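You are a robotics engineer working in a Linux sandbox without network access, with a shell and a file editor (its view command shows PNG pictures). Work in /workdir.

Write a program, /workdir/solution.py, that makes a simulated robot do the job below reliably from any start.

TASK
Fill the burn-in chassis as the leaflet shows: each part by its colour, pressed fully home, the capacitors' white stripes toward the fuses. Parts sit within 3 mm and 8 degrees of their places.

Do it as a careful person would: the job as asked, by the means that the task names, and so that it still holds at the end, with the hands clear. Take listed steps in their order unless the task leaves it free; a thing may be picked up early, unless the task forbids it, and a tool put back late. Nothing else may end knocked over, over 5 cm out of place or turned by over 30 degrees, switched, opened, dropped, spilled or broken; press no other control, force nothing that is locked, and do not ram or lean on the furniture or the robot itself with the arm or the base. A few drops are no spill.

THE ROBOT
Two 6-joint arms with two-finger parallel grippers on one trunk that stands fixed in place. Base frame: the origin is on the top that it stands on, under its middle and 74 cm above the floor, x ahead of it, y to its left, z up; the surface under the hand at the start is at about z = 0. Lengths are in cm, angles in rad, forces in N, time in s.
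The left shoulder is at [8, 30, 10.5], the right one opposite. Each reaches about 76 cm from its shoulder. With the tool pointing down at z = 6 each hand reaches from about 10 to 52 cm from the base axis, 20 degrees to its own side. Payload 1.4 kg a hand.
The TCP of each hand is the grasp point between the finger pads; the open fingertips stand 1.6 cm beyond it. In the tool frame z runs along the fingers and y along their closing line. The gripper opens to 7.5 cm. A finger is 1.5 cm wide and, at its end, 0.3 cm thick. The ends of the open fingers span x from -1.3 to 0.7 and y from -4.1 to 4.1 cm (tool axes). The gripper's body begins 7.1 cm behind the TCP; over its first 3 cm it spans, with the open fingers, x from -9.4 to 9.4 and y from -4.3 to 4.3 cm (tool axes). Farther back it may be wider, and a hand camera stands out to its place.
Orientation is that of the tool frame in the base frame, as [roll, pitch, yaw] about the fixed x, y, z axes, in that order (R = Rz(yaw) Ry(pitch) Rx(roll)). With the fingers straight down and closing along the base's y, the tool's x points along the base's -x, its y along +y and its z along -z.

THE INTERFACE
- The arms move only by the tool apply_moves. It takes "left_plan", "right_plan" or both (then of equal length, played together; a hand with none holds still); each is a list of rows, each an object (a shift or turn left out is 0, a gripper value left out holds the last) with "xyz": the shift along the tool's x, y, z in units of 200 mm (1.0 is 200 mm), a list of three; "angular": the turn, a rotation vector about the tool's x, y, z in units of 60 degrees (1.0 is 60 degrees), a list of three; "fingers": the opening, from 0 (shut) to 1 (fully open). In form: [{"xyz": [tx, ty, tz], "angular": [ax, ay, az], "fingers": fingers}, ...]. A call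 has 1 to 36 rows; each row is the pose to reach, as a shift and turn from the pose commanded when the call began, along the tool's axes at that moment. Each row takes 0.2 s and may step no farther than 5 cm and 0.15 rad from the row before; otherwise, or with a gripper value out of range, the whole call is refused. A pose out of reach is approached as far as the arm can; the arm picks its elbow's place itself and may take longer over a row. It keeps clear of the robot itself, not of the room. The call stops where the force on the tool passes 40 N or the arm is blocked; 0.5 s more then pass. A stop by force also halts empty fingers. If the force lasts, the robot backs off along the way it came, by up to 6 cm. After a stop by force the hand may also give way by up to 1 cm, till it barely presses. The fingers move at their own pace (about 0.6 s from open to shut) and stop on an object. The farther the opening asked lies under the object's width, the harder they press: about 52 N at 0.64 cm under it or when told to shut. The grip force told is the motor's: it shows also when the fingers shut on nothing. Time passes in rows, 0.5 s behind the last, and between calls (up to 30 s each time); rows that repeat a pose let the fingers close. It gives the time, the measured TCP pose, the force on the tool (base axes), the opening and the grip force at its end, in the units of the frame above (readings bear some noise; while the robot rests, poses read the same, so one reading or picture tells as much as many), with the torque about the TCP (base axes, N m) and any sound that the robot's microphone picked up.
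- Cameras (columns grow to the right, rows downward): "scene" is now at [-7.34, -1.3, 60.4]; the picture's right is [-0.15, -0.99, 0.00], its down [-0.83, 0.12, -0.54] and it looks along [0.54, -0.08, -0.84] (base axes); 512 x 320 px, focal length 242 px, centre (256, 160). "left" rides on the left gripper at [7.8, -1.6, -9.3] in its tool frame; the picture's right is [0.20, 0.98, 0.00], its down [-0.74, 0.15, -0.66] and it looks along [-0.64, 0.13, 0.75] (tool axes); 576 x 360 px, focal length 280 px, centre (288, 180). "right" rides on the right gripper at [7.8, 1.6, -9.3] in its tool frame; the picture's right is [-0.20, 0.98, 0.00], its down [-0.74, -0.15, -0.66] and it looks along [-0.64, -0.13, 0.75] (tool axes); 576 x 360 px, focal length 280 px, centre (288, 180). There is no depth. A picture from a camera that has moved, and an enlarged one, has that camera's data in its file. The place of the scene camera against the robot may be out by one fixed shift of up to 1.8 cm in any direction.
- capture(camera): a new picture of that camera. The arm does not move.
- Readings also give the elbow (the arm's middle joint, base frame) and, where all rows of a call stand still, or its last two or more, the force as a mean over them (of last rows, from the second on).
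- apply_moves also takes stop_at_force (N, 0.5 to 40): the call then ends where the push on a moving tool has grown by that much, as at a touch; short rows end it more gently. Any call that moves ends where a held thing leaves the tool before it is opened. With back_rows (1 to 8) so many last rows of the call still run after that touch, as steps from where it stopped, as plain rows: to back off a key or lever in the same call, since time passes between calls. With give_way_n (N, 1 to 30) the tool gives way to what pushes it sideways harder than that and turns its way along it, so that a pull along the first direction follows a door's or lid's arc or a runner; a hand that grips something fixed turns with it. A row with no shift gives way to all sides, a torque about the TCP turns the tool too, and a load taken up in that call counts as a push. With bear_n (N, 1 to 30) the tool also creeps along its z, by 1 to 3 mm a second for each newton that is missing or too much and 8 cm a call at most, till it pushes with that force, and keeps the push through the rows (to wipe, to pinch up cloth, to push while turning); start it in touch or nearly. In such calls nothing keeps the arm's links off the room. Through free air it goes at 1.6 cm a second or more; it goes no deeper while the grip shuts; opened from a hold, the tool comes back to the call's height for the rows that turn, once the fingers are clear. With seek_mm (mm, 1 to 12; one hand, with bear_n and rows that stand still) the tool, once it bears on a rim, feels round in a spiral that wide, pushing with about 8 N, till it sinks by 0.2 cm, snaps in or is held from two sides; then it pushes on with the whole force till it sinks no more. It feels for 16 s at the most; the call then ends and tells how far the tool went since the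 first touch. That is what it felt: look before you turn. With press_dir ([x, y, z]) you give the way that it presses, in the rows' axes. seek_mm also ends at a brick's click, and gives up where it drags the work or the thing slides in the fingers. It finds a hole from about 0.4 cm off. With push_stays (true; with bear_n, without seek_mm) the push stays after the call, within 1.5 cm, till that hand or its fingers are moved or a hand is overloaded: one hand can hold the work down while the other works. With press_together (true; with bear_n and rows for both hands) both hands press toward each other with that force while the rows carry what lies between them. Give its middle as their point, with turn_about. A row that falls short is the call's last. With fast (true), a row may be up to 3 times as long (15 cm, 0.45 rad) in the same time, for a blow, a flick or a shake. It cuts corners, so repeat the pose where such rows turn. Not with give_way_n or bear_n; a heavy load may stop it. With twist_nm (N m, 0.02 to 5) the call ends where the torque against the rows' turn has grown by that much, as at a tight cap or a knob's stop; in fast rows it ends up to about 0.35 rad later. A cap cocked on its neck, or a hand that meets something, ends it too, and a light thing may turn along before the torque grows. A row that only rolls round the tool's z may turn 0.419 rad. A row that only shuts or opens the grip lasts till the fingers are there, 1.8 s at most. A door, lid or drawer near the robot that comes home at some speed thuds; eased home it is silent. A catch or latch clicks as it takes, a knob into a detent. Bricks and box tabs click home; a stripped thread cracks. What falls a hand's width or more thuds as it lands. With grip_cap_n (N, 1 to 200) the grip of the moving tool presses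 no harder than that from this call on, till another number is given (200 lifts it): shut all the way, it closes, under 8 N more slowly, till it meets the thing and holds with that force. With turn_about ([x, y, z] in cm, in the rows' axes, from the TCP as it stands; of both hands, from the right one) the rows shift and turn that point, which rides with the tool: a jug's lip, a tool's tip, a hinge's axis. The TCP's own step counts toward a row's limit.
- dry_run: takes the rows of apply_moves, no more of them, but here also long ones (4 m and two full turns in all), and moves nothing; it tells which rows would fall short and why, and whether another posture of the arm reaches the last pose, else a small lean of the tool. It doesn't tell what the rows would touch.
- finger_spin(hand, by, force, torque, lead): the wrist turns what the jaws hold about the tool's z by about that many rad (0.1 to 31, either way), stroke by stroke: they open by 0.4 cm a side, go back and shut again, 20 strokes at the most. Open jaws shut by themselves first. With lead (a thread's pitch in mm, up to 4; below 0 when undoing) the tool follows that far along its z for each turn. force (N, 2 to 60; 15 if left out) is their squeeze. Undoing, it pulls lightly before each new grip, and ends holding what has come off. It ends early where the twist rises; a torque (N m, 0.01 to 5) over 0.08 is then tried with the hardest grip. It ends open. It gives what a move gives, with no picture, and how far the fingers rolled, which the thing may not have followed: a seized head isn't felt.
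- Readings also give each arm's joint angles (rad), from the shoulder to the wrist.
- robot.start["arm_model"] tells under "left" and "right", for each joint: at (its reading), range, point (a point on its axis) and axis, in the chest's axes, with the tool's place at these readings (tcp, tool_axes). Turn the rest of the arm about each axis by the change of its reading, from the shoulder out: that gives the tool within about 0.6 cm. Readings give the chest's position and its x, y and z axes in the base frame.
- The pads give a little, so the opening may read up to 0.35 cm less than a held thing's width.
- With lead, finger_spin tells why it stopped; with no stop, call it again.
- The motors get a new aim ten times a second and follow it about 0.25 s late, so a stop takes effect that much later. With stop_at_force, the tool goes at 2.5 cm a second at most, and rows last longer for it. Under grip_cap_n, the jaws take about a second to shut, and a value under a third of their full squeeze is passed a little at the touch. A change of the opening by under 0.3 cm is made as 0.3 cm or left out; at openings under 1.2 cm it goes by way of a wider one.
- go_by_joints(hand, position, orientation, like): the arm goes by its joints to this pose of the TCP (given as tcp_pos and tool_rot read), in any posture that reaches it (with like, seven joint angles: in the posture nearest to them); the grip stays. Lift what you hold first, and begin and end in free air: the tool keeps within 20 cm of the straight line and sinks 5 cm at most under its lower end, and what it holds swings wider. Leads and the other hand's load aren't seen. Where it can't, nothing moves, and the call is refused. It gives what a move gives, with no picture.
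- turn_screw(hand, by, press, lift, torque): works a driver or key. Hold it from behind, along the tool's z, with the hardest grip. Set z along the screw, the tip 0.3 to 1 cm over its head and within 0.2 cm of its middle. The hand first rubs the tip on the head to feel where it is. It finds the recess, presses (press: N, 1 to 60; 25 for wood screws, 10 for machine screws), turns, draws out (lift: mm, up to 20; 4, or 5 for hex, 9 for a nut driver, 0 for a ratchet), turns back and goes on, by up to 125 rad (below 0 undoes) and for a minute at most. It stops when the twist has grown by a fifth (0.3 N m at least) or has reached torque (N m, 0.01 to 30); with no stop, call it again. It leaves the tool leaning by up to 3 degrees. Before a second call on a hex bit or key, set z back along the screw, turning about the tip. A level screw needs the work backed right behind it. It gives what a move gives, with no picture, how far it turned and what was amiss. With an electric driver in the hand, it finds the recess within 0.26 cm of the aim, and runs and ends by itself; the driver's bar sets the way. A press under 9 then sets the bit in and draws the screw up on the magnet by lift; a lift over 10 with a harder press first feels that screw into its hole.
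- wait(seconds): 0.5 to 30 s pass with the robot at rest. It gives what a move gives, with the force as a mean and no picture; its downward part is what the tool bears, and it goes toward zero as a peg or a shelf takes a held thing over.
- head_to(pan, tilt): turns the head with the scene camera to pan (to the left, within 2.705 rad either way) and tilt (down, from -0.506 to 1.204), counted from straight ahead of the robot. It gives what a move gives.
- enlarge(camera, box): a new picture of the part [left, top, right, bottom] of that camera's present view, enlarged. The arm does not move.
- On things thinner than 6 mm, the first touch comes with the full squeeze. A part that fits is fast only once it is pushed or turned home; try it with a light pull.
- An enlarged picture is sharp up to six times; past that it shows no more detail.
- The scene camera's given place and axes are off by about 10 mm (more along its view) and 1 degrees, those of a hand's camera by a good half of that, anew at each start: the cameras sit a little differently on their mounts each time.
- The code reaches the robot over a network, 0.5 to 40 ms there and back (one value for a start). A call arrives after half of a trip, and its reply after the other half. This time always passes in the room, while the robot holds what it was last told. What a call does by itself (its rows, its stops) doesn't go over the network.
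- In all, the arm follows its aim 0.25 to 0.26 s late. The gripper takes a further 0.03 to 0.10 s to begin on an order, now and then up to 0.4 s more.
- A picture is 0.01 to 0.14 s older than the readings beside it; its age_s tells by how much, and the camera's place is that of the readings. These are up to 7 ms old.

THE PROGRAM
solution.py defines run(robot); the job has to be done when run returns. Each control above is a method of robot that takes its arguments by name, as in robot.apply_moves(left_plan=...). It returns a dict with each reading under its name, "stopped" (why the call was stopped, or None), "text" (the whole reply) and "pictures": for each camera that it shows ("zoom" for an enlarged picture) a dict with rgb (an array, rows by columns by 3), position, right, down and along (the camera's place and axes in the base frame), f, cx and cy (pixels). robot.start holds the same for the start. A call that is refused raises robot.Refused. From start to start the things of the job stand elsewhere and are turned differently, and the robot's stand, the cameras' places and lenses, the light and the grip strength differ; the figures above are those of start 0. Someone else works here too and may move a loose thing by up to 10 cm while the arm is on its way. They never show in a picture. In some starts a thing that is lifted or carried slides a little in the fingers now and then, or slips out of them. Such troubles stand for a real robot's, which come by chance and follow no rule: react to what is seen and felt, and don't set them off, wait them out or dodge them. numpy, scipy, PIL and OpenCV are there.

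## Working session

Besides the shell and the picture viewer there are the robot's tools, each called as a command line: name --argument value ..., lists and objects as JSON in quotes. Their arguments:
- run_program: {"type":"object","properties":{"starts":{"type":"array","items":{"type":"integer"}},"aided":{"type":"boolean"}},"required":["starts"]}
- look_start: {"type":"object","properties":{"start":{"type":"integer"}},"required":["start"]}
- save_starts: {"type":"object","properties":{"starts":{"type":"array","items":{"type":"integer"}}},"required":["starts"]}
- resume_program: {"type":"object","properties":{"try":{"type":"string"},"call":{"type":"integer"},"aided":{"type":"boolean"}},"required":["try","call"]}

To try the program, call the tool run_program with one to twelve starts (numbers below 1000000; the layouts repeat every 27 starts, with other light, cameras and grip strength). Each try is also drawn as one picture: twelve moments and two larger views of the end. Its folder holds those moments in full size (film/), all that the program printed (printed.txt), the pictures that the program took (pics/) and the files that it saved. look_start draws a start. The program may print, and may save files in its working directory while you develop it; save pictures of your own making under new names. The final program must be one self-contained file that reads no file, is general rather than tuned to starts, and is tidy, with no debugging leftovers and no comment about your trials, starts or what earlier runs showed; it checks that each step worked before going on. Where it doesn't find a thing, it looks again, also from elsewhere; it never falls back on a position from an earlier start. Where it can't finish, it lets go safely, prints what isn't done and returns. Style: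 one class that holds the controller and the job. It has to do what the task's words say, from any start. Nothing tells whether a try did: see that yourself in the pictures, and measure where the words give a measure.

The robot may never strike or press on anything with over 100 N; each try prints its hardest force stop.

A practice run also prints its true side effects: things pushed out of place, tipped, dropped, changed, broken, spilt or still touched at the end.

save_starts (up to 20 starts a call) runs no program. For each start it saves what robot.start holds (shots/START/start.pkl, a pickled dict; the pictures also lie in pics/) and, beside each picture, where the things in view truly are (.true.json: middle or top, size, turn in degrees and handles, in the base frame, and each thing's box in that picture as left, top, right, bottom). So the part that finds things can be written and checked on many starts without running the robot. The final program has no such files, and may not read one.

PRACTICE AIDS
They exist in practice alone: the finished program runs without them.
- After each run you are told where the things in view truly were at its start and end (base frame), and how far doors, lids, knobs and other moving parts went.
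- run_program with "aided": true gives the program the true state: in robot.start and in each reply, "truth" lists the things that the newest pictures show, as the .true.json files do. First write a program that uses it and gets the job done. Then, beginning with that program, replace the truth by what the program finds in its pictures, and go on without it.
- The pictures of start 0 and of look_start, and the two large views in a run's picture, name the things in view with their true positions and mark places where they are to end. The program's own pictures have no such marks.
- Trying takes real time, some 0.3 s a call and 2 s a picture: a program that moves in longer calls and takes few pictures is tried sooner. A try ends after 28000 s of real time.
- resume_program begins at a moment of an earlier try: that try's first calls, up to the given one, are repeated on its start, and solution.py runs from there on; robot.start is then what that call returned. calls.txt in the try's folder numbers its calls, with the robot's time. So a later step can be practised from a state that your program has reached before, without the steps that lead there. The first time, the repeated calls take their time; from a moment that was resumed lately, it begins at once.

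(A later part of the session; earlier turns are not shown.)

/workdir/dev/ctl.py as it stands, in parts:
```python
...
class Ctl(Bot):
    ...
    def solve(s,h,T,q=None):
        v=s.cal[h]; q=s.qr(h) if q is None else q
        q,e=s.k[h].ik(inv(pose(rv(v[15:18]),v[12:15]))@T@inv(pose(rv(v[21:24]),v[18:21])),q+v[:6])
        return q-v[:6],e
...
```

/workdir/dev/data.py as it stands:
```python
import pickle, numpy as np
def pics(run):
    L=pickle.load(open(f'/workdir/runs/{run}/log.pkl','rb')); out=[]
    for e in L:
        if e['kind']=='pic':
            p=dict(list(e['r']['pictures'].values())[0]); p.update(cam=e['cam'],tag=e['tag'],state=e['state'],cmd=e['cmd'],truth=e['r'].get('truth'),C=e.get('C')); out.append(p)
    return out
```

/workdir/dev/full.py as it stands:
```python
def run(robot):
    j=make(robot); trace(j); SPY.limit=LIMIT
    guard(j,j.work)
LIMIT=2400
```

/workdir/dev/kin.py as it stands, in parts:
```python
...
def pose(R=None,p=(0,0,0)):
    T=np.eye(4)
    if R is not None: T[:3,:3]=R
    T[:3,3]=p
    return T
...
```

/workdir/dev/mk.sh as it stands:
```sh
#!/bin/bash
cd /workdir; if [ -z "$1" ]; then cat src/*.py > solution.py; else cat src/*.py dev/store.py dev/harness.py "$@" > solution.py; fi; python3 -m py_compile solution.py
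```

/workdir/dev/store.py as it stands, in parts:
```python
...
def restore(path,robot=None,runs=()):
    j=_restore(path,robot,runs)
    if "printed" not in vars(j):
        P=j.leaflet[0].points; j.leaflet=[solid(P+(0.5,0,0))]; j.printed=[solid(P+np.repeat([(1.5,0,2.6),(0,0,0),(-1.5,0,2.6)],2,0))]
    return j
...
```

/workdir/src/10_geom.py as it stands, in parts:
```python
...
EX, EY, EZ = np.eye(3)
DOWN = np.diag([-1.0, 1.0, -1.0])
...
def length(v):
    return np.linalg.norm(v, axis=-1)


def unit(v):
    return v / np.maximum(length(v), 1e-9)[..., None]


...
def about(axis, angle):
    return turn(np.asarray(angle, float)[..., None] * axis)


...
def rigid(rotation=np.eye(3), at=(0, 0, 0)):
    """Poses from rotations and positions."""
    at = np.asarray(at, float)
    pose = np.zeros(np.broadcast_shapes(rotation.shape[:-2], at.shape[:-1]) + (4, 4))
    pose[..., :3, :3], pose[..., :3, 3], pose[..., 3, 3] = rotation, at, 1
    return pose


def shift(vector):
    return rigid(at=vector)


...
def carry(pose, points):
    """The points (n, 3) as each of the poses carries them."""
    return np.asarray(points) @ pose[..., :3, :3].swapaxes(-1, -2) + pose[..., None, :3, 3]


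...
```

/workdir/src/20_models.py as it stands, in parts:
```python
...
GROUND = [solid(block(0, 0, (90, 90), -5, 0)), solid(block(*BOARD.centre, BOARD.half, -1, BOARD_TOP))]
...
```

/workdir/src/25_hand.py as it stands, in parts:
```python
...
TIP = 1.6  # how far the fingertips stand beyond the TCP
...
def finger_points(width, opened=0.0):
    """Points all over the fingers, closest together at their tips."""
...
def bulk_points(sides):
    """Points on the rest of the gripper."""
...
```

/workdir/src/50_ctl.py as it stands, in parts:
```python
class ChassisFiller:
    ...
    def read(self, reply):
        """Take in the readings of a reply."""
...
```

```bash
cd /workdir && cat src/55_cal.py src/35_find.py
```

```text
    # ------------------------------------------------------------ cameras and calibration

    def camera(self, eye):
        return eye.pose if eye is self.head else self.tool(eye) @ eye.mount

    def look(self, eye, target=None, zoom=1.0):
        """A view from the head or a hand, enlarged around the target if there is one."""
        if target is None:
            return make_view(self.robot.capture(camera=eye.name)["pictures"][eye.name], self.camera(eye), eye.gains)
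        size = np.array(eye.lens["rgb"].shape[1::-1])
        local = carry(invert(self.camera(eye)), [target])[0]
        pixel = (eye.lens["cx"], eye.lens["cy"]) + eye.lens["f"] * local[:2] / max(local[2], 1)
        corner = np.clip(pixel - size / zoom / 2, 0, size - size / zoom)
        reply = self.robot.enlarge(camera=eye.name, box=np.r_[corner, corner + size / zoom].tolist())
        return make_view(reply["pictures"]["zoom"], self.camera(eye), eye.gains)

    def arm_bodies(self):
        return [body for arm in self.arms for body in self.hand(arm) + self.limbs(arm)]

    def screens(self, eye):
        """The robot's bodies that can hide things from this camera."""
        if eye is self.head:
            return self.arm_bodies()
        own = finger_bodies(eye.width) + (part_bodies(eye.held) if eye.held else [])
        other = self.other(eye)
        return [moved(body, self.tool(eye)) for body in own] + self.hand(other) + self.limbs(other)

    def sights(self, arm, target, near, far, room):
        """Angles at which the hand's camera looks at the target, with so much room around the arm."""
        back = unit(self.rng.normal(size=(900, 3)) * (0.5, 0.5, 0.2) + EZ)
        right = unit(np.cross(back, self.rng.normal(size=back.shape)))
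        cameras = rigid(np.stack([right, np.cross(right, back), -back], -1),
                        target + back * self.rng.uniform(near, far, (len(back), 1)))
        angles, margins = self.solve(arm, cameras @ invert(arm.mount))
        angles = angles[margins > 0.1][:150]
        return angles[self.headroom(arm, angles, self.obstacles(arm)) > room] if len(angles) else angles

    def set_errors(self, errors):
        """Apply errors of the robot's stand and of each arm's joints, base and tool to the model.

        Whatever the offsets of the joints, the tool is where it is read to be in the first posture.
        """
        errors = errors * ERROR_SIZES
        for arm, (offsets, base, tip) in zip(self.arms, errors[6:].reshape(2, 3, 6)):
            arm.offsets, arm.tip = offsets, nudge(np.eye(4), tip)
            arm.drift = (arm.chain.tool - forward(arm.chain, offsets)[0])[:3, 3]
            arm.base = nudge(np.eye(4), errors[:6]) @ self.stand @ nudge(np.eye(4), base)

    def learn(self, arm, camera):
        """Refit the model of the arms, given that this hand's camera is now at this pose."""
        def misses(errors):
            self.set_errors(errors)
            found = [errors]
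            for arm in self.arms:
                if arm.sightings:
                    angles, poses = map(np.array, zip(*arm.sightings))
                    miss = gap(poses, self.tool(arm, angles)) / (0.06, 0.06, 0.06, 0.004, 0.004, 0.004)
                    found.append((miss / (1 + (miss / 3) ** 2) ** 0.25).ravel())
            return np.concatenate(found)

        arm.sightings = [(angles, pose) for angles, pose in arm.sightings if length(angles - arm.angles) > 0.1]
        arm.sightings.append((arm.angles, camera @ invert(arm.mount)))
        self.errors = least_squares(misses, self.errors, max_nfev=12).x
        self.set_errors(self.errors)

    def find_mount(self, arm):
        """Find where the camera sits on the hand, by the fingertips open and shut."""
        x, y, yaw = self.rng.uniform((10, 8, 0), (24, 24, 1.6), (150, 3)).T
        tools = arm.base @ rigid(about(EZ, arm.side * yaw) @ DOWN, np.c_[x, -arm.side * y, np.full(len(x), 11)])
        angles, margins = self.solve(arm, tools)
        camera, bodies = arm.mount[:3, 3], self.obstacles(arm)
        sight = APEX + np.outer((-4, 0, 4), EY) - camera
        behind = carry(tools, np.concatenate([camera + far * sight for far in np.linspace(1, 2, 8)]))
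        plain = distance(bodies[len(GROUND):], behind, 4).min(1)
        merits = plain + np.minimum(self.headroom(arm, angles, bodies), 4) * 2 + 10 * np.minimum(margins, 0.15)
        for i in np.argsort(-merits)[:8]:
            if not self.attempt(self.travel, arm, angles[i]):
                continue
            views, widths = [], []
            for opening in (0, OPEN):
                self.play(arm, [arm.aim] * 6, opening)
                views.append(self.look(arm, carry(self.tool(arm), [APEX])[0], 2.2))
                widths.append(arm.width)
            mount = fit_mount(views, widths[1], arm.mount)
            if mount is not None:
                arm.mount = mount
                return
        raise RuntimeError(f"the {arm.name} camera does not show the fingertips")

    def calibrate(self, arm):
        """Look at the chassis from many postures, to learn where the arm truly is."""
        colours = []
        for _ in range(16):
            known = len(arm.sightings)
            target = np.array([0, -3 * arm.side, PANEL_TOP]) + self.rng.normal(size=3) * (1.5, 2, 0)
            sights = self.sights(arm, target, 19, 34, 5.5 if known < 2 else 3.5)
            if not len(sights):
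                continue
            novelty = [length((sights - angles) * (2, 1.5, 1.5, 1, 1, 0.6)) for angles, _ in arm.sightings]
            merit = (np.min(novelty, 0) if known else 0) - 0.3 * length(sights - arm.angles)
            if not self.attempt(self.travel, arm, sights[np.argmax(merit)]):
                continue
            view = mask_off(self.look(arm), self.screens(arm))
            if fit := fit_chassis(view, self.rng, 2.0 if known < 2 else 0.8):
                view.pose = fit.camera
                self.learn(arm, fit.camera)
                colours.append(board_colours(mask_off(view, self.things() + self.screens(arm))))
                if len(arm.sightings) >= 7:
                    arm.gains = BOARD_COLOUR / np.median(np.concatenate(colours), 0)
                    return
        raise RuntimeError(f"the {arm.name} camera does not show the chassis")

    # ------------------------------------------------------------ finding things

    def turn_head(self, pan, tilt):
        """Turn the head; gives its view in the base frame."""
        self.read(self.robot.head_to(pan=float(pan), tilt=float(tilt)))
        picture = self.robot.capture(camera="scene")["pictures"]["scene"]
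        self.head.pose = camera_pose(picture)
        return make_view(picture, self.head.pose, self.head.gains)

    def find_chassis(self):
        """Find the chassis, turn the head to it and set the world frame on it."""
        for pan, tilt in product((-0.25, 0.35, -0.85), (0.95, 0.65)):
            for guess in chassis_guesses(self.turn_head(pan, tilt)):
                ahead = guess[:3, 3] - self.head.pose[:3, 3]
                whole = self.turn_head(np.arctan2(ahead[1], ahead[0]), np.arctan2(-ahead[2], length(ahead[:2])))
                view = self.look(self.head, guess[:3, 3] + PANEL_TOP * EZ, 3.5)
                ways = reframed(view, guess), reframed(view, guess @ HALF_TURN)
                fits = [fit for fit in (fit_chassis(way, self.rng, 1.0) for way in ways) if fit]
                if fits:
                    self.head.pose = whole.pose = max(fits, key=lambda fit: fit.matched).camera
                    self.chassis, self.stand = np.eye(4), invert(levelled(view.pose @ invert(self.head.pose)))
                    self.set_errors(self.errors)
                    self.meetings = self.stand @ rigid(Rotation.random(6000, random_state=self.rng).as_matrix(),
                                                       self.rng.uniform(*MEETING_ZONE, (6000, 3)))
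                    colours = board_colours(mask_off(whole, self.things() + self.arm_bodies()))
                    self.head.gains = BOARD_COLOUR / np.median(colours, 0)
                    return
        raise RuntimeError("the chassis was not found")

    def read_leaflet(self):
        """Find the leaflet and read from it which colour goes into each socket."""
        for y, zoom in product((-15, 5, -35, 25), (3, 2)):
            for _, sheet in leaflet_panels(self.look(self.head, (20, y, 6), zoom)):
                view = self.look(self.head, sheet[:3, 3] + np.mean(PANEL_LEVELS) * EZ, 6)
                for quad, sheet in leaflet_panels(view):
                    self.wanted = read_panel(view, quad) or {}
                    if self.wanted:
                        self.leaflet, self.printed = [solid(carry(sheet, LEAFLET))], [solid(carry(sheet, PRINTED))]
                        return
        raise RuntimeError("the leaflet could not be read")

    def align(self, eye, view):
        """Set a view in its true place by the sockets, and note if the chassis has moved; False if they don't show."""
        masked = mask_off(view, self.fittings() + self.loose_bodies() + self.screens(eye))
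        guesses = [(self.chassis, doubt) for doubt in (0.3, 0.8, 2.0)]
        if eye is self.head:
            guesses += [(guess if guess[0, 0] > 0 else guess @ HALF_TURN, 1.0) for guess in chassis_guesses(view)]
        best = None
        for guess, doubt in guesses:
            fit = fit_chassis(reframed(masked, guess), self.rng, doubt)
            if not fit or (fit.share < GOOD_SHARE and length(fit.pose[:3, 3]) > 2.5):
                continue  # a slip from one socket to the next also fits fairly well
            if best is None or fit.matched > 1.1 * best.matched:
                best = fit
            if best.share > GOOD_SHARE:
                break
        if best is None:
            return False
        chassis = levelled(view.pose @ invert(best.camera))
        if length(gap(self.chassis, chassis) * (1, 1, 1, 12, 12, 12)) > 0.3:
            self.chassis = chassis
        view.pose = self.chassis @ best.camera
        return True

    def supports(self, place, without=None):
        """The bodies near a place on which a part could rest."""
        return [body for body in self.things(without) if distance([body], place[None], 6)[0] < 6]

    def belongs(self, part, socket):
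        return (part.shape.name, part.colour) == (SOCKETS[socket][0], self.wanted[socket])

    def is_phantom(self, part):
        """Whether what was taken for a loose part is one that already stands in a socket."""
        return clearance(part.shape, part.pose, self.seated()) < -0.35

    def register(self, part):
        """Note a part that has been found: as placed if it stands in a socket that it belongs in."""
        for socket in SOCKETS:
            home = self.home(socket)
            raised = shift(np.clip(part.pose[2, 3] - home[2, 3], 0, KINDS[part.shape.name].pin) * EZ) @ home
            if socket not in self.placed and self.belongs(part, socket) and apart(part.shape, part.pose, raised) < 0.6:
                self.placed[socket] = part
                return
        self.loose.append(part)

    def collect(self, eye, view):
        """Bring the list of loose parts up to date with a view."""
        screens = self.screens(eye)
        self.loose = [part for part in self.loose if still_there(mask_off(view, self.things(part) + screens), part)]
        older, tried = list(self.loose), np.zeros((0, 3))
        while len(tried) < 20:
            spots = coloured_spots(view, self.printed + self.seated() + self.loose_bodies() + screens)
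            spot = next((spot for spot in spots if (length(tried - spot.place) > 1).all()), None)
            if spot is None:
                break
            beside = [length(part.pose[:3, 3] - spot.place) < 3 and lookalikes(part.colour) == lookalikes(spot.colour)
                      for part in older]
            if any(beside):  # the colour shows past the outline of a known part, which is then fitted anew
                self.forget(older.pop(np.argmax(beside)))
                continue
            tried = np.r_[tried, [spot.place]]
            close = mask_off(self.look(eye, spot.place, 6 if eye is self.head else 2.2), self.things() + screens)
            close.depth[depth_map(close, self.loose_bodies()) < FAR] = 0
            part = recognise([close], spot.place, spot.colour, self.supports(spot.place), self.rng)
            if part and not self.is_phantom(part):
                part.view, part.tries = close, 0
                self.register(part)

    def check_chassis(self):
        """Look with the head where the chassis stands; gives the view."""
        view = self.look(self.head, self.chassis[:3, 3] + PANEL_TOP * EZ, 3.5)
        self.align(self.head, view)
        return view

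    def survey(self):
        """With the arms out of the way, look at the chassis and over the whole table with the head."""
        for arm in self.arms:
            self.park(arm)
        view = self.check_chassis()
        for socket, part in self.placed.items():
            part.pose = self.home(socket)
            if not still_there(mask_off(view, self.things(part) + self.arm_bodies()), part):
                self.done.discard(socket)
        for x, y in ((6, 0), (4, 27), (4, -27), (-18, 22), (-18, -22)):
            self.collect(self.head, self.look(self.head, (x, y, 0), 2))


def blobs(mask, least):
    """The pixels of each patch of the mask that has at least this area, largest first."""
    _, labels, stats, _ = cv2.connectedComponentsWithStats(mask.astype(np.uint8))
    areas = stats[1:, cv2.CC_STAT_AREA]
    return [np.argwhere(labels == i + 1)[:, ::-1] * 1.0 for i in np.argsort(-areas) if areas[i] >= least]


def chassis_guesses(view):
    """Poses that the chassis may have, but for a half turn, by the green patches in a view in the base frame."""
    for pixels in blobs(tint(view, "green") > 0.5, 200)[:3]:
        centre, size, angle = cv2.minAreaRect(on_level(view, pixels, PANEL_TOP)[:, :2].astype(np.float32))
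        yaw = np.radians(angle + 90 * (size[0] > size[1]))
        if 20 < max(size) < 40:
            yield rigid(about(EZ, yaw), (*centre, 0))


def leaflet_panels(view):
    """The pixels of the corners of green patches behind the chassis, and the sheet's pose by each."""
    for pixels in blobs(tint(view, "green") > 0.5, 4e-3 * view.f ** 2)[:6]:
        ray = rays(view, pixels)
        upright = ray[:, :0:-1] / ray[:, :1]
        quad = pixels[(upright / upright.std(0) @ np.sign(PANEL_CORNERS).T).argmax(0)]
        spots = on_level(view, quad, np.repeat(PANEL_LEVELS, 2)[:, None])
        across = (spots[1] - spots[0] + spots[3] - spots[2]) / 2
        if spots[:, 0].min() > CHASSIS_HALF[0] + 2 and abs(length(across) - PANEL_WIDTH) < 1.5:
            yaw = np.arctan2(-across[0], across[1])
            yield quad, rigid(about(EZ, yaw), spots.mean(0) * (1, 1, 0))


def read_panel(view, quad):
    """The colour for each socket as a green panel shows it; None if it is not the view from above."""
    mapping = cv2.getPerspectiveTransform(PANEL_CORNERS.astype(np.float32), quad.astype(np.float32))
    patch = grid(spread(1.5, 0.1), spread(1.5, 0.1))
    pixels = {socket: cv2.perspectiveTransform((patch + (x, y))[None], mapping)
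              for socket, (_, x, y) in SOCKETS.items()}
    colours = {}
    for name, choices in COLOURS.items():
        places = {socket: pixels[socket] for socket in SOCKETS if SOCKETS[socket][0] == name}
        if len(choices) == 1 and min(lookup(tint(view, choices[0]), at).mean() for at in places.values()) < 0.1:
            return None
        blueness = np.array([lookup(view.rgb, at)[0].mean(0) @ (-1, 0, 1) for at in places.values()])
        if len(choices) == 2 and np.ptp(blueness) < 0.025:
            return None
        for socket, blue in zip(places, blueness > (blueness.min() + blueness.max()) / 2):
            colours[socket] = choices[0 if blue else -1]
    return colours


def fit_mount(views, width, mount):
    """The hand camera's pose on the tool, by its views of the shut and the open fingers; or None."""
    tips = [(0, APEX), (1, APEX + (width / 2 + 0.16) * EY), (1, APEX - (width / 2 + 0.16) * EY)]
    views = [Record(**{**vars(view), "pose": mount}) for view in views]
    greys = [view.rgb[..., 0] for view in views]
    up = unit(np.diff(project(views[0], np.array([APEX - EY, APEX + EY]))[0], axis=0)[0]) @ [[0, -1], [1, 0]]
    seen = []
    for i, tip in tips:
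        dark = (np.percentile(greys[i], 3) + np.median(greys[i][:100])) / 2
        patches = blobs((greys[i] < dark) & (greys[1 - i] > greys[i] * 1.5), 150)
        pixels = np.concatenate([np.zeros((0, 2))] + patches)
        pixels = pixels[length(pixels - project(views[i], tip)[0]) < 80]
        if not len(pixels):
            return None
        seen.append(pixels[pixels @ up > (pixels @ up).max() - 3].mean(0) + up * 1.5)

    def misses(step):
        views[0].pose = views[1].pose = nudge(mount, step)
        pixels = [project(views[i], tip)[0] for i, tip in tips]
        return np.r_[np.ravel(np.subtract(pixels, seen)), step / (0.6, 0.6, 0.6, 0.01, 0.01, 0.01)]

    fit = least_squares(misses, np.zeros(6))
    return nudge(mount, fit.x) if length(fit.fun) < 5 else None


def part_bodies(part):
    return [moved(part.shape.body, part.pose), moved(part.shape.pins, part.pose)]


def in_work_area(points):
    return (abs(points[..., :2] - WORK_AREA.centre) < WORK_AREA.half).all(-1)


def lookalikes(colour):
    """The kinds and colours of the parts that may pass for one of this colour."""
    return next(kinds for kinds in LOOKALIKES.values() if colour in dict(kinds).values())


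def coloured_spots(view, known):
    """The places and colours of what shows in the work area besides the known bodies, nearest first."""
    covered = cv2.dilate((depth_map(view, known) < FAR).astype(np.uint8), np.ones((7, 7), np.uint8))
    spots = []
    for colour in LOOKALIKES:
        mask = (tint(view, colour) > 0.5) & (covered == 0)
        inward = cv2.distanceTransform(mask.astype(np.uint8), cv2.DIST_L2, 3)
        for pixels in blobs(mask, 8):
            merit = lookup(inward, pixels[None, :30000])[0] - 0.2 * length(pixels[:30000] - pixels.mean(0))
            place = on_level(view, pixels[merit.argmax()], 2.0)
            area = len(pixels) * (project(view, place)[1] / view.f) ** 2
            if in_work_area(place) and 0.6 < area < 60:
                spots.append(Record(place=place, colour=colour))
    return sorted(spots, key=lambda spot: length(spot.place - view.pose[:3, 3]))


def recognise(views, place, colour, bodies, rng, guess=None):
    """The part that best explains a patch of the colour at this place in the first view, or None."""
    parts = []
    for name, shade in lookalikes(colour):
        shape = SHAPES[name]
        seeds = resting_poses(views[0], shape, project(views[0], place)[0], bodies, rng)
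        if guess is not None:
            near = nudge(guess, rng.normal(size=(8, 1, 6)) * (0.2, 0.2, 0.1, 0, 0, 0)) @ shape.turns
            seeds = np.r_[near.reshape(-1, 4, 4), seeds]
        fit = fit_loose(views, shape, shade, seeds, bodies, rng)
        if fit.share > 0.3 and fit.ratings[0] * shape.area > 1.2:
            merit = fit.score * shape.area
            parts.append(Record(shape=shape, colour=shade, pose=fit.pose, votes=fit.votes, merit=merit))
    return max(parts, key=lambda part: part.merit, default=None)


def tinted_share(view, part, pose):
    """How much of the part's coloured surface shows its colour, if it has this pose; 1 if it is hidden."""
    scale = view.f / project(view, pose[:3, 3])[1]
    skin = part.shape.fine[part.shape.fine[:, 7] == TINT]
    own = tint(view, part.colour)
    votes, area = (agreement(view, image, part.shape, skin, pose[None])[0] for image in (own, np.ones_like(own)))
    return votes / area if area > 1.2 * scale ** 2 else 1.0


def still_there(view, part):
    """Whether the view leaves it open that the part lies where it was seen."""
    if tinted_share(view, part, part.pose) > 0.35:
        return True
    fit = refine([view], part.shape, part.colour, part.pose, np.repeat((0.05, 0.02), 3), (0.15, 0.08, 0.05))
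    return fit.share > 0.6 and tinted_share(view, part, fit.pose) > 0.1
```

```bash
cd /workdir && rm -rf runs/0[0-3]*/*.pkl runs/04[0-6]*/*.pkl; echo "LIMIT=800" > /tmp/lim.py && dev/mk.sh dev/trace.py dev/full.py /tmp/lim.py
```

```text
(no output)
```

run_program --starts '[174]' --aided true

```text
start 174: the program ran to its end; ended at 1342 s after 800 calls; force stops 0; side effects: none; picture: runs/051_start174/film.png
truly, at the start (base frame, cm): blue plug-in capacitor middle [41.5, 1.7, 2.1], turned 178.0 degrees; brown plug-in capacitor middle [45.4, 12.8, 2.1], turned -104.0 degrees; brown plug-in capacitor middle [50.8, -29.2, 2.1], turned 155.0 degrees; blue plug-in capacitor middle [48.3, -44.4, 2.1], turned -89.0 degrees; orange plug-in relay middle [56.3, 1.9, 1.3], turned -88.0 degrees; orange plug-in relay middle [38.7, 18.4, 2.1], turned -143.0 degrees; orange plug-in relay middle [38.5, -35.0, 3.6], turned -90.0 degrees; red shorting link middle [33.9, -35.2, 1.4], turned 175.0 degrees; red shorting link middle [36.2, -50.2, 1.4], turned 104.0 degrees; yellow blade fuse middle [30.5, -35.0, 3.1], turned -90.0 degrees; blue blade fuse middle [24.3, -2.1, 1.3], turned -104.0 degrees; yellow blade fuse middle [23.7, 8.8, 1.3], turned -29.0 degrees; blue blade fuse middle [18.8, 4.2, 0.7], turned 103.0 degrees; burn-in chassis middle [37.5, -16.0, 2.5], turned -90.0 degrees; burn-in kit board middle [36.5, -16.0, 1.3], turned -90.0 degrees; burn-in leaflet middle [63.5, -23.0, 13.3], turned -90.0 degrees
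truly, at the end (base frame, cm): blue plug-in capacitor middle [42.7, -21.4, 5.8], turned -90.0 degrees; brown plug-in capacitor middle [42.7, -16.0, 5.8], turned -90.0 degrees; brown plug-in capacitor middle [42.8, -10.6, 5.8], turned -90.0 degrees; blue plug-in capacitor middle [42.7, -5.2, 5.8], turned -90.0 degrees; orange plug-in relay middle [61.8, 0.9, 1.3], turned -91.0 degrees; orange plug-in relay middle [37.4, -13.3, 5.2], turned 90.0 degrees; orange plug-in relay middle [37.3, -7.9, 5.2], turned -90.0 degrees; red shorting link middle [33.9, -35.2, 1.4], turned 175.0 degrees; red shorting link middle [36.2, -50.2, 1.4], turned 104.0 degrees; yellow blade fuse middle [30.5, -35.0, 3.1], turned -90.0 degrees; blue blade fuse middle [24.3, -2.1, 1.3], turned -104.0 degrees; yellow blade fuse middle [23.8, 8.8, 1.3], turned -28.0 degrees; blue blade fuse middle [18.6, 4.2, 0.7], turned 101.0 degrees; burn-in kit board middle [36.5, -16.0, 1.3], turned -90.0 degrees; burn-in chassis middle [37.5, -16.0, 2.5], turned -90.0 degrees
```

```bash
cd /workdir; grep -n "PICK\|PUSH\|\*\*\|look_closer\|located orange\|miss \[.*w \|!!" runs/051_start174/out.txt | cut -c1-190 | sed -n 1,90p
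```

```text
3:[  73  107.3] PICK C1 right blue [ 10.6  -28.51   1.98] cost 3.61  lean -75 roll -90 at [0.86 0.   0.57] tilt 18 open 3.1
5:[  82  130.4] ** Setback: the fingers did not get round the part
6:[  82  130.4]    miss [ 0.29  0.02 -1.59  0.18  0.5   0.01] w 4.10 F [-7.6  2.1  8.8]
8:[  90  136.6] PICK C1 right blue [ 10.59 -28.57   2.23] cost 3.89  lean -75 roll -90 at [0.86 0.   0.57] tilt 17 open 4.1
10:[  99  151.7] ** Setback: the fingers did not get round the part
11:[  99  151.7]    miss [ 0.17  0.01 -1.45 -0.12 -0.27 -0.22] w 3.50 F [-5.3  0.6  8.8]
13:[ 107  157.9] PUSH right blue [ 10.5  -28.72   2.29] [-5.26 -1.92  0.  ] cost 2.06 open 0.0
16:[ 122  184.3] PICK C1 right blue [  8.8  -30.77   1.98] cost 2.52  lean -75 roll -90 at [0.86 0.   0.57] tilt 19 open 4.1
45:[ 178  262.3] PICK C2 right brown [ 13.22 -13.67   2.08] cost 2.82  lean -75 roll -90 at [0.86 0.   0.87] tilt 15 open 4.1
74:[ 237  348.7] PICK C3 left brown [ 8.08 28.53  2.47] cost 2.76  lean 105 roll-150 at [-0.86  0.    1.53] tilt 35 open 4.1
105:[ 300  433.1] PUSH left blue [ 4.05 18.11  2.11] [1.62 2.03 0.  ] cost 5.68 open 0.0
108:[ 316  464.1] PUSH left blue [ 3.99 18.11  2.05] [1.62 2.03 0.  ] cost 6.35 open 0.0
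111:[ 331  490.6] PICK C4 left blue [ 3.88 18.1   2.18] cost 19.93 TIGHT lean  60 roll 120 at [0.77 0.   2.04] tilt 37 open 3.1
113:[ 340  505.9] ** Setback: the fingers did not get round the part
114:[ 340  505.9]    miss [ 0.11  0.04 -0.77  0.53  0.78 -0.48] w 3.00 F [-1.8  3.5  6.1]
116:[ 349  513.8] PUSH left blue [ 4.04 18.26  2.28] [1.82 1.86 0.  ] cost 6.75 open 0.0
119:[ 363  541.6] PUSH left blue [ 3.97 18.11  2.06] [1.99 1.67 0.  ] cost 8.88 open 0.0
122:[ 378  572.1] PICK C4 left blue [ 3.89 18.1   2.14] cost 15.26 TIGHT lean  75 roll 120 at [-0.86  0.    1.37] tilt 20 open 4.1
126:[ 386  595.0] ** Setback: the part looks different from each side
128:[ 393  600.9] PUSH left blue [ 4.   18.25  2.28] [1.62 2.03 0.  ] cost 8.43 open 0.0
131:[ 408  630.9] PUSH left blue [ 4.02 18.13  1.99] [1.62 2.03 0.  ] cost 8.03 open 0.0
134:[ 423  662.2] PICK C4 left blue [ 3.79 18.09  2.3 ] cost 14.55 TIGHT lean -75 roll -75 at [0.86 0.   1.37] tilt 19 open 4.1
136:[ 432  678.2] ** Setback: the fingers did not get round the part
137:[ 432  678.2]    miss [ 0.29 -0.02 -0.41 -0.03  0.38 -0.83] w 4.10 F [1.1 1.9 7.1]
139:[ 440  684.5] PUSH left blue [ 3.97 18.22  2.24] [1.82 1.86 0.  ] cost 9.84 open 0.0
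142:[ 456  719.6] PUSH left blue [ 3.98 18.13  2.04] [1.62 2.03 0.  ] cost 11.62 open 0.0
145:[ 471  750.9] PICK C4 left blue [ 4.05 18.12  2.07] cost 25.65 TIGHT lean  60 roll -60 at [0.  0.  1.6] tilt 35 open 3.1
148:[ 484  783.0] ** Setback: the fingers did not close on the part
149:[ 484  783.0]    miss [ 0.37 -0.41 -0.36  0.72  0.42 -1.39] w 3.08 F [1.3 1.  6.6]
151:[ 493  790.7] PUSH left blue [ 3.98 18.18  2.21] [1.82 1.86 0.  ] cost 11.96 open 0.0
154:[ 508  825.2] PUSH left blue [ 3.98 18.18  2.19] [1.62 2.03 0.  ] cost 12.33 open 0.0
157:[ 523  854.9] PICK C4 left blue [ 3.99 18.19  2.17] cost 21.74 TIGHT lean -75 roll -15 at [0.  0.  1.6] tilt 19 open 4.1
159:[ 532  870.0] ** Setback: the fingers did not get round the part
160:[ 532  870.0]    miss [ 0.23 -0.16 -0.76  0.13  0.52 -0.34] w 3.08 F [1.7 0.  8.8]
162:[ 540  876.1] PUSH right blue [ 4.29 18.39  2.14] [1.82 1.86 0.  ] cost 13.94 open 0.0
165:[ 555  911.5] PICK C4 left blue [ 4.85 18.4   2.1 ] cost 13.14  lean -75 roll -75 at [0.86 0.   0.57] tilt 17 open 3.1
167:[ 557  917.8] ** Setback: the part does not lie as it seemed to
169:[ 565  924.3] PUSH left blue [ 4.77 18.56  2.23] [1.41 2.18 0.  ] cost 8.29 open 0.0
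172:[ 580  952.9] PICK C4 left blue [ 5.88 19.03  2.04] cost 8.11 TIGHT lean -90 roll-120 at [0.89 0.   1.45] tilt 22 open 4.1
203:[ 644 1044.0] PICK K1 right orange [  0.84 -18.79   4.49] cost 0.03  lean   0 roll  90 at [0.   0.   0.93] tilt 2 open 4.2
204:[ 646 1050.4]   located orange relay [  1.07 -19.04   4.19] [ 0. -0. -1.] m 1.23 err [-4.93 -0.04  0.04]
224:[ 688 1100.1] PICK K2 left orange [ 0.98 34.81  2.15] cost 1.15  lean -90 roll  90 at [0.68 0.   1.45] tilt 3 open 4.2
225:[ 691 1109.7]   located orange relay [ 0.99 34.96  2.23] [ 0.61 -0.79 -0.02] m 1.13 err [-4.97  0.12  0.12]
259:[ 756 1197.4] PICK K3 right orange [17.78 17.76  1.78] cost 4.51  lean -45 roll   0 at [0.48 0.   1.12] tilt 43 open 4.4
260:[ 758 1205.9] ** Setback: a part is no longer where it was
263:[ 772 1213.4] look_closer [23.27 16.78  1.72]
264:[ 775 1233.3] look_closer [ 8. 22.  1.]
265:[ 778 1243.0] look_closer [  8. -22.   1.]
266:[ 782 1258.0] look_closer [ 8. 36.  1.]
267:[ 785 1272.4] look_closer [  8. -36.   1.]
268:[ 788 1286.2] look_closer [8. 0. 1.]
269:[ 791 1302.7] look_closer [-6. 22.  1.]
270:[ 793 1312.2] look_closer [ -6. -22.   1.]
271:[ 797 1329.4] look_closer [-6. 36.  1.]
```

```bash
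cd /workdir && sed -n 103,135p runs/051_start174/out.txt | cut -c1-170; ls runs/051_start174/*.pkl | tr '\n' ' ' | sed 's/runs.051_start174.//g'; cat dev/t44.py; python3 dev/t44.py 051_start174 302 333 337 424 429 758
```

```text
[ 300  433.1]   proud 0.05 lean 1.1 right tilt 1 err [-4.9   0.   -0.06]
[ 300  433.1] DONE C3 err [-4.9   0.   -0.06]
[ 300  433.1] PUSH left blue [ 4.05 18.11  2.11] [1.62 2.03 0.  ] cost 5.68 open 0.0
[ 303  446.5]   located blue capacitor [ 3.91 18.22  2.21] [-0.03 -1.    0.02] m 0.90 err [-5.01  0.09  0.22]
[ 316  464.1] survey 10
[ 316  464.1] PUSH left blue [ 3.99 18.11  2.05] [1.62 2.03 0.  ] cost 6.35 open 0.0
[ 318  474.2]   located blue capacitor [ 3.93 18.1   2.12] [-0.04 -1.    0.03] m 0.97 err [-4.99 -0.03  0.13]
[ 331  490.6] survey 10
[ 331  490.6] PICK C4 left blue [ 3.88 18.1   2.18] cost 19.93 TIGHT lean  60 roll 120 at [0.77 0.   2.04] tilt 37 open 3.1
[ 333  497.4]   located blue capacitor [ 4.04 18.26  2.28] [-0.03 -1.    0.01] m 1.01 err [-4.87  0.13  0.28]
[ 340  505.9] ** Setback: the fingers did not get round the part
[ 340  505.9]    miss [ 0.11  0.04 -0.77  0.53  0.78 -0.48] w 3.00 F [-1.8  3.5  6.1]
[ 349  513.8] survey 10
[ 349  513.8] PUSH left blue [ 4.04 18.26  2.28] [1.82 1.86 0.  ] cost 6.75 open 0.0
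[ 351  525.0]   located blue capacitor [ 3.9  18.22  2.21] [-0.03 -1.    0.02] m 0.98 err [-5.01  0.09  0.21]
[ 363  541.6] survey 10
[ 363  541.6] PUSH left blue [ 3.97 18.11  2.06] [1.99 1.67 0.  ] cost 8.88 open 0.0
[ 365  554.0]   located blue capacitor [ 4.07 18.31  2.04] [-0.03 -1.    0.04] m 1.07 err [-4.84  0.18  0.06]
[ 378  572.1] survey 10
[ 378  572.1] PICK C4 left blue [ 3.89 18.1   2.14] cost 15.26 TIGHT lean  75 roll 120 at [-0.86  0.    1.37] tilt 20 open 4.1
[ 380  578.8]   located blue capacitor [ 3.98 18.19  2.22] [-0.02 -1.    0.01] m 1.03 err [-4.92  0.06  0.22]
[ 383  586.6]   located blue capacitor [ 3.95 18.15  2.26] [-0.03 -1.    0.02] m 0.96 err [-4.96  0.02  0.27]
[ 386  595.0]   located blue capacitor [ 4.   18.25  2.28] [-0.02 -1.    0.01] m 1.00 err [-4.91  0.12  0.29]
[ 386  595.0] ** Setback: the part looks different from each side
[ 393  600.9] survey 10
[ 393  600.9] PUSH left blue [ 4.   18.25  2.28] [1.62 2.03 0.  ] cost 8.43 open 0.0
[ 395  613.3]   located blue capacitor [ 3.95 18.18  2.16] [-0.04 -1.    0.02] m 0.94 err [-4.96  0.05  0.17]
[ 408  630.9] survey 10
[ 408  630.9] PUSH left blue [ 4.02 18.13  1.99] [1.62 2.03 0.  ] cost 8.03 open 0.0
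[ 410  643.9]   located blue capacitor [ 3.95 18.1   2.08] [-0.04 -1.    0.03] m 0.95 err [-4.97 -0.03  0.1 ]
[ 423  662.2] survey 10
[ 423  662.2] PICK C4 left blue [ 3.79 18.09  2.3 ] cost 14.55 TIGHT lean -75 roll -75 at [0.86 0.   1.37] tilt 19 open 4.1
[ 425  669.5]   located blue capacitor [ 3.97 18.22  2.24] [-0.02 -1.    0.03] m 0.96 err [-4.94  0.09  0.25]
end.pkl s107.pkl s122.pkl s132.pkl s146.pkl s166.pkl s178.pkl s190.pkl s205.pkl s225.pkl s237.pkl s247.pkl s262.pkl s289.pkl s300.pkl s316.pkl s331.pkl s340.pkl s349.pkl s363.pkl s378.pkl s386.pkl s393.pkl s408.pkl s423.pkl s432.pkl s440.pkl s456.pkl s471.pkl s484.pkl s493.pkl s508.pkl s523.pkl s532.pkl s540.pkl s555.pkl s557.pkl s565.pkl s580.pkl s591.pkl s606.pkl s632.pkl s644.pkl s656.pkl s676.pkl s688.pkl s699.pkl s713.pkl s73.pkl s733.pkl s745.pkl s756.pkl s758.pkl s82.pkl s90.pkl s99.pkl vis.pkl exec(open('/workdir/dev/lib.py').read())
# montage of pictures at calls: run n1 n2 ...
run=sys.argv[1]; I=_index(run); ims=[]
for n in sys.argv[2:]:
    k=min(I,key=lambda m:abs(m-int(n))); im=cv2.resize(cv2.imread(I[k]),(576,360)); cv2.putText(im,str(k),(5,25),0,.8,(255,0,255),2); ims.append(im)
while len(ims)%3: ims.append(ims[0]*0)
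cv2.imwrite('/tmp/a.png',np.vstack([np.hstack(ims[i:i+3]) for i in range(0,len(ims),3)]))
```

View /tmp/a.png

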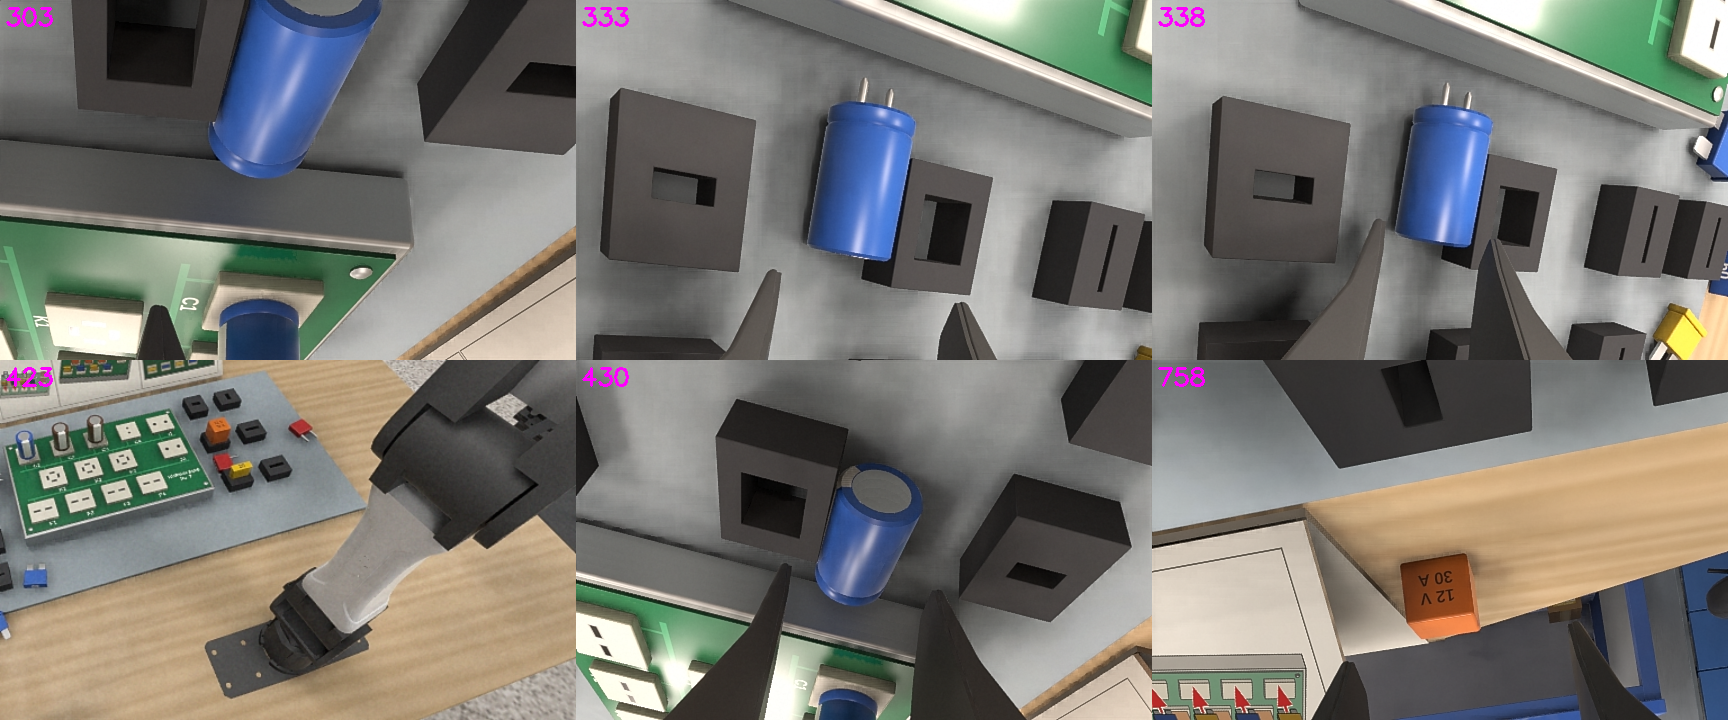

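```bash
cd /workdir && sed -n 1,110p src/20_models.py
```

```text
# ---------------------------------------------------------------- the kit

SOCKET_TOP = 4.2
PANEL_TOP = 3.65
BOARD_TOP = 0.8
STRIPE = 0.48  # half the angle that a capacitor's stripe spans
DISC = 0.87  # radius of the bare metal on a capacitor's top

# half: half sizes of the body; label: those of the print on its top; pin: the length of its pins;
# pins: x, y and half sizes of each of them.
KINDS = {
    "capacitor": Record(half=(1.24, 1.24, 1.97), bevel=0.15, pin=0.86, socket=(1.6, 1.6),
                        pins=[(x, 0, 0.08, 0.08) for x in (-0.5, 0.5)]),
    "relay": Record(half=(1.3, 1.4, 1.5), bevel=0.17, label=(0.6, 0.65), pin=1.1, socket=(1.7, 1.8),
                    pins=[(x, 0, 0.04, 0.26) for x in (-0.75, 0.75)]
                    + [(0, y, 0.26, 0.04) for y in (-0.8, 0.8)]),
    "link": Record(half=(0.6, 1.55, 1.29), bevel=0.33, label=(0.075, 0.95), pin=1.6, socket=(1.6, 1.9),
                   pins=[(0, y, 0.16, 0.16) for y in (-0.95, 0.95)]),
    "fuse": Record(half=(0.44, 1.45, 1.12), bevel=0.1, label=(0.25, 0.45), pin=1.16, socket=(1.6, 1.9),
                   pins=[(0, y, 0.04, 0.36) for y in (-0.8, 0.8)]),
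}
COLOURS = {"relay": ("orange",), "link": ("red",), "capacitor": ("blue", "brown"), "fuse": ("blue", "yellow")}
# The parts that a patch of each colour may belong to.
LOOKALIKES = {"blue": [("capacitor", "blue"), ("fuse", "blue")], "red": [("link", "red")],
              "orange": [("capacitor", "brown"), ("relay", "orange")], "yellow": [("fuse", "yellow")]}
FLANGE = Record(centre=(0, 0, -0.93), half=(0.53, 1.54, 0.19))  # the rim on a fuse's top

# The sockets, in the order of the leaflet's steps.
SOCKETS = {
    "C1": ("capacitor", 5.3, 10.8), "C2": ("capacitor", 5.3, 5.4),
    "C3": ("capacitor", 5.3, 0.0), "C4": ("capacitor", 5.3, -5.4),
    "K1": ("relay", -0.1, 8.1), "K2": ("relay", -0.1, 2.7), "K3": ("relay", -0.1, -2.7),
    "J1": ("link", 5.3, -10.8), "J2": ("link", -0.1, -10.8),
    "F1": ("fuse", -5.3, 10.8), "F2": ("fuse", -5.3, 5.4),
    "F3": ("fuse", -5.3, 0.0), "F4": ("fuse", -5.3, -5.4),
}
SOCKET_SPOTS = np.array([(x, y, SOCKET_TOP) for _, x, y in SOCKETS.values()])
HOLE_PLAY = 0.1  # how far a hole is wider than its pin on each side
CHASSIS_HALF = (8.7, 14.2)
PANEL = Record(centre=(0.09, 0, 3.57), half=(8.3, 13.81))  # the green within the chassis' white rim
HOLDERS = [(9.1, 19), (9.1, 25), (9.1, -19), (9.1, -25), (1.1, 19), (1.1, 25.5), (1.1, -19), (1.1, -25.5),
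           (-6.9, 19), (-6.9, 25.5), (-6.9, -19), (-6.9, -25.5), (-12.4, 19)]

BOARD = Record(centre=(-1, 0), half=(16, 36))  # the kit board under the chassis and the holders
WORK_AREA = Record(centre=(-3, 0), half=(31, 52))  # where loose parts are looked for
TOUR = grid((8, -6, -20), (22, -22, 36, -36, 0), [1])  # where the hands' cameras look for them

# The green panel in the leaflet's view from above: its corners as places on the chassis, the
# heights of its lower and upper edge, and its width; around its middle, the standing leaflet
# and the part of it that bears pictures.
PANEL_CORNERS = grid((-8.1, 8.1), (-13.5, 13.5))
PANEL_LEVELS = (2.6, 9.9)
PANEL_WIDTH = 12.9
LEAFLET = np.array([(x, y, z) for x, z in ((-3.0, 0), (10.5, 26.6), (16.4, 0)) for y in (-8.5, 33.8)])
PRINTED = np.array([(x, y, z) for x, z in ((-2.0, 2.6), (10.0, 26.6), (14.5, 2.6)) for y in (-8.5, 33.8)])

TINT, PALE, METAL, PRINT = range(4)  # what a patch of surface looks like


def block(x, y, half, low, high):
    return corners((x, y, (low + high) / 2), (*half, (high - low) / 2))


def rounded(centre, half, bevel):
    """Points on the corners of a box with rounded edges."""
    ball = unit(grid(*[(0, 0.45, 1)] * 3)[1:]) * bevel + np.subtract(half, bevel)
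    return np.concatenate([centre + ball * signs for signs in corners((0, 0, 0), (1, 1, 1))])


def spread(half, step):
    """The middles of equal pieces, about a step long, of the range from -half to half."""
    count = max(1, round(2 * half / step))
    return ((np.arange(count) + 0.5) / count * 2 - 1) * half


def box_skin(centre, half, step, look):
    """Patches on a box, as rows of position, normal, area and look."""
    faces = []
    for axis, sign in product(range(3), (-1, 1)):
        points = grid(*[[sign * h] if i == axis else spread(h, step) for i, h in enumerate(half)])
        area = 4 * np.prod(half) / half[axis] / len(points)
        faces.append(np.c_[points + centre, np.tile([*np.eye(3)[axis] * sign, area, look], (len(points), 1))])
    return np.concatenate(faces)


def on_stripe(points, margin=0.0):
    return (abs(np.arctan2(points[:, 1], points[:, 0])) < STRIPE + margin) & (points[:, 2] < 1.35)


def part_skin(name, step):
    """Patches on a part's body, label and pins; the small ones count for more than their area."""
    kind = KINDS[name]
    skin = box_skin((0, 0, 0), kind.half, step, TINT)
    if name == "capacitor":
        radius, _, half = kind.half
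        ends = skin[(skin[:, 5] != 0) & (length(skin[:, :2]) < radius)]
        ends[(ends[:, 2] < 0) & (length(ends[:, :2]) < DISC), 7] = PALE
        angle, z = grid(spread(np.pi, step / radius), spread(half, step)).T
        out = np.c_[np.cos(angle), np.sin(angle)]
        area = np.full(len(z), 4 * np.pi * radius * half / len(z))
        skin = np.r_[ends, np.c_[out * radius, z, out, 0 * z, area, 0 * z]]
        skin[on_stripe(skin), 7] = PALE
        label = skin[:0]
    else:
        label = box_skin((0, 0, 0), (*kind.label, kind.half[2]), step * 0.8, PRINT)
        label = label[label[:, 5] < 0]
        label[:, 6] = 0.09 * skin[:, 6].sum() / len(label)
    pins = [box_skin((x, y, kind.half[2] + kind.pin / 2), (hx, hy, kind.pin / 2), step * 0.8, METAL)
```

```bash
cd /workdir && python3 dev/t44.py 051_start174 766 767 768 769 770 775 && cat > dev/t59.py <<'EOF'
exec(open('/workdir/dev/lib.py').read())
j=restore('051_start174/end.pkl')
arm=j.arms[0]
for p in j.loose: print(p.colour,p.shape.name,p.pose[:3,3],p.pose[:3,2])
print(j.leaflet[0].points, [b.points.min(0).tolist()+b.points.max(0).tolist() for b in GROUND])
foot=carry(arm.base,arm.chain.points[:1])[0]*(1,1,0); d=unit(np.array([24.3,16.9,0])-foot); print('radius',length(np.array([24.3,16.9,0])-foot))
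h=np.arctan2(d[1],d[0])
for z in (0.55,2.6):
  for yaw in (0,90,180,270):
    out=[]
    for lean in (0,0.25,0.5,0.75,0.9,1.05):
        r=np.arange(40,80,0.5)
        R=about(EZ,h)@about(EY,-lean)@about(EZ,np.radians(yaw))@DOWN
        T=rigid(R,foot+r[:,None]*d+z*EZ)@shift(-TIP*EZ)
        m=j.solve(arm,T)[1]; ok=m>0.05
        low=carry(T[0],np.r_[finger_points(0),bulk_points([arm.side])])[:,2].min()
        out.append('%.1f(%.1f)'%(r[ok].max() if ok.any() else 0,low))
    print(z,yaw,out)
EOF
python3 dev/t59.py
```

```text
blue fuse [-18.15  20.25   1.22] [-0.93 -0.23 -0.28]
blue fuse [-13.64  14.04   1.24] [ 0.96 -0.26  0.04]
red link [ -3.32 -18.52   1.34] [-0.08 -1.   -0.03]
red link [ -0.64 -33.76   1.79] [-0.97 -0.26 -0.01]
orange relay [23.8  17.16  1.68] [ 1.   -0.05 -0.04]
yellow fuse [ -6.95 -19.31   4.21] [-0.01  0.08 -1.  ]
[[ 16.32 -27.96   0.  ]
 [ 16.37  14.34   0.  ]
 [ 29.82 -27.97  26.6 ]
 [ 29.87  14.33  26.6 ]
 [ 35.72 -27.98   0.  ]
 [ 35.77  14.32   0.  ]] [[-90.0, -90.0, -5.0, 90.0, 90.0, 0.0], [-17.0, -36.0, -1.0, 15.0, 36.0, 0.8]]
radius 62.85556215880938
0.55 0 ['45.5(0.6)', '51.5(0.4)', '58.5(0.2)', '65.0(0.1)', '68.5(-1.7)', '71.5(-3.6)']
0.55 90 ['49.5(0.6)', '56.0(0.5)', '62.5(0.4)', '68.5(0.3)', '71.5(0.3)', '74.0(0.3)']
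0.55 180 ['0.0(0.6)', '0.0(0.4)', '0.0(0.3)', '0.0(-0.5)', '0.0(-2.3)', '0.0(-4.0)']
0.55 270 ['50.0(0.6)', '56.5(0.5)', '63.0(0.4)', '69.0(0.3)', '72.0(0.3)', '74.0(0.3)']
2.6 0 ['44.5(2.6)', '51.0(2.4)', '57.5(2.3)', '64.5(2.2)', '68.0(0.4)', '71.5(-1.6)']
2.6 90 ['49.0(2.6)', '55.5(2.5)', '62.0(2.5)', '68.5(2.4)', '71.5(2.4)', '74.0(2.3)']
2.6 180 ['0.0(2.6)', '0.0(2.5)', '0.0(2.3)', '0.0(1.5)', '0.0(-0.3)', '0.0(-2.0)']
2.6 270 ['49.0(2.6)', '55.5(2.5)', '62.5(2.5)', '68.5(2.4)', '71.5(2.4)', '74.0(2.3)']
```

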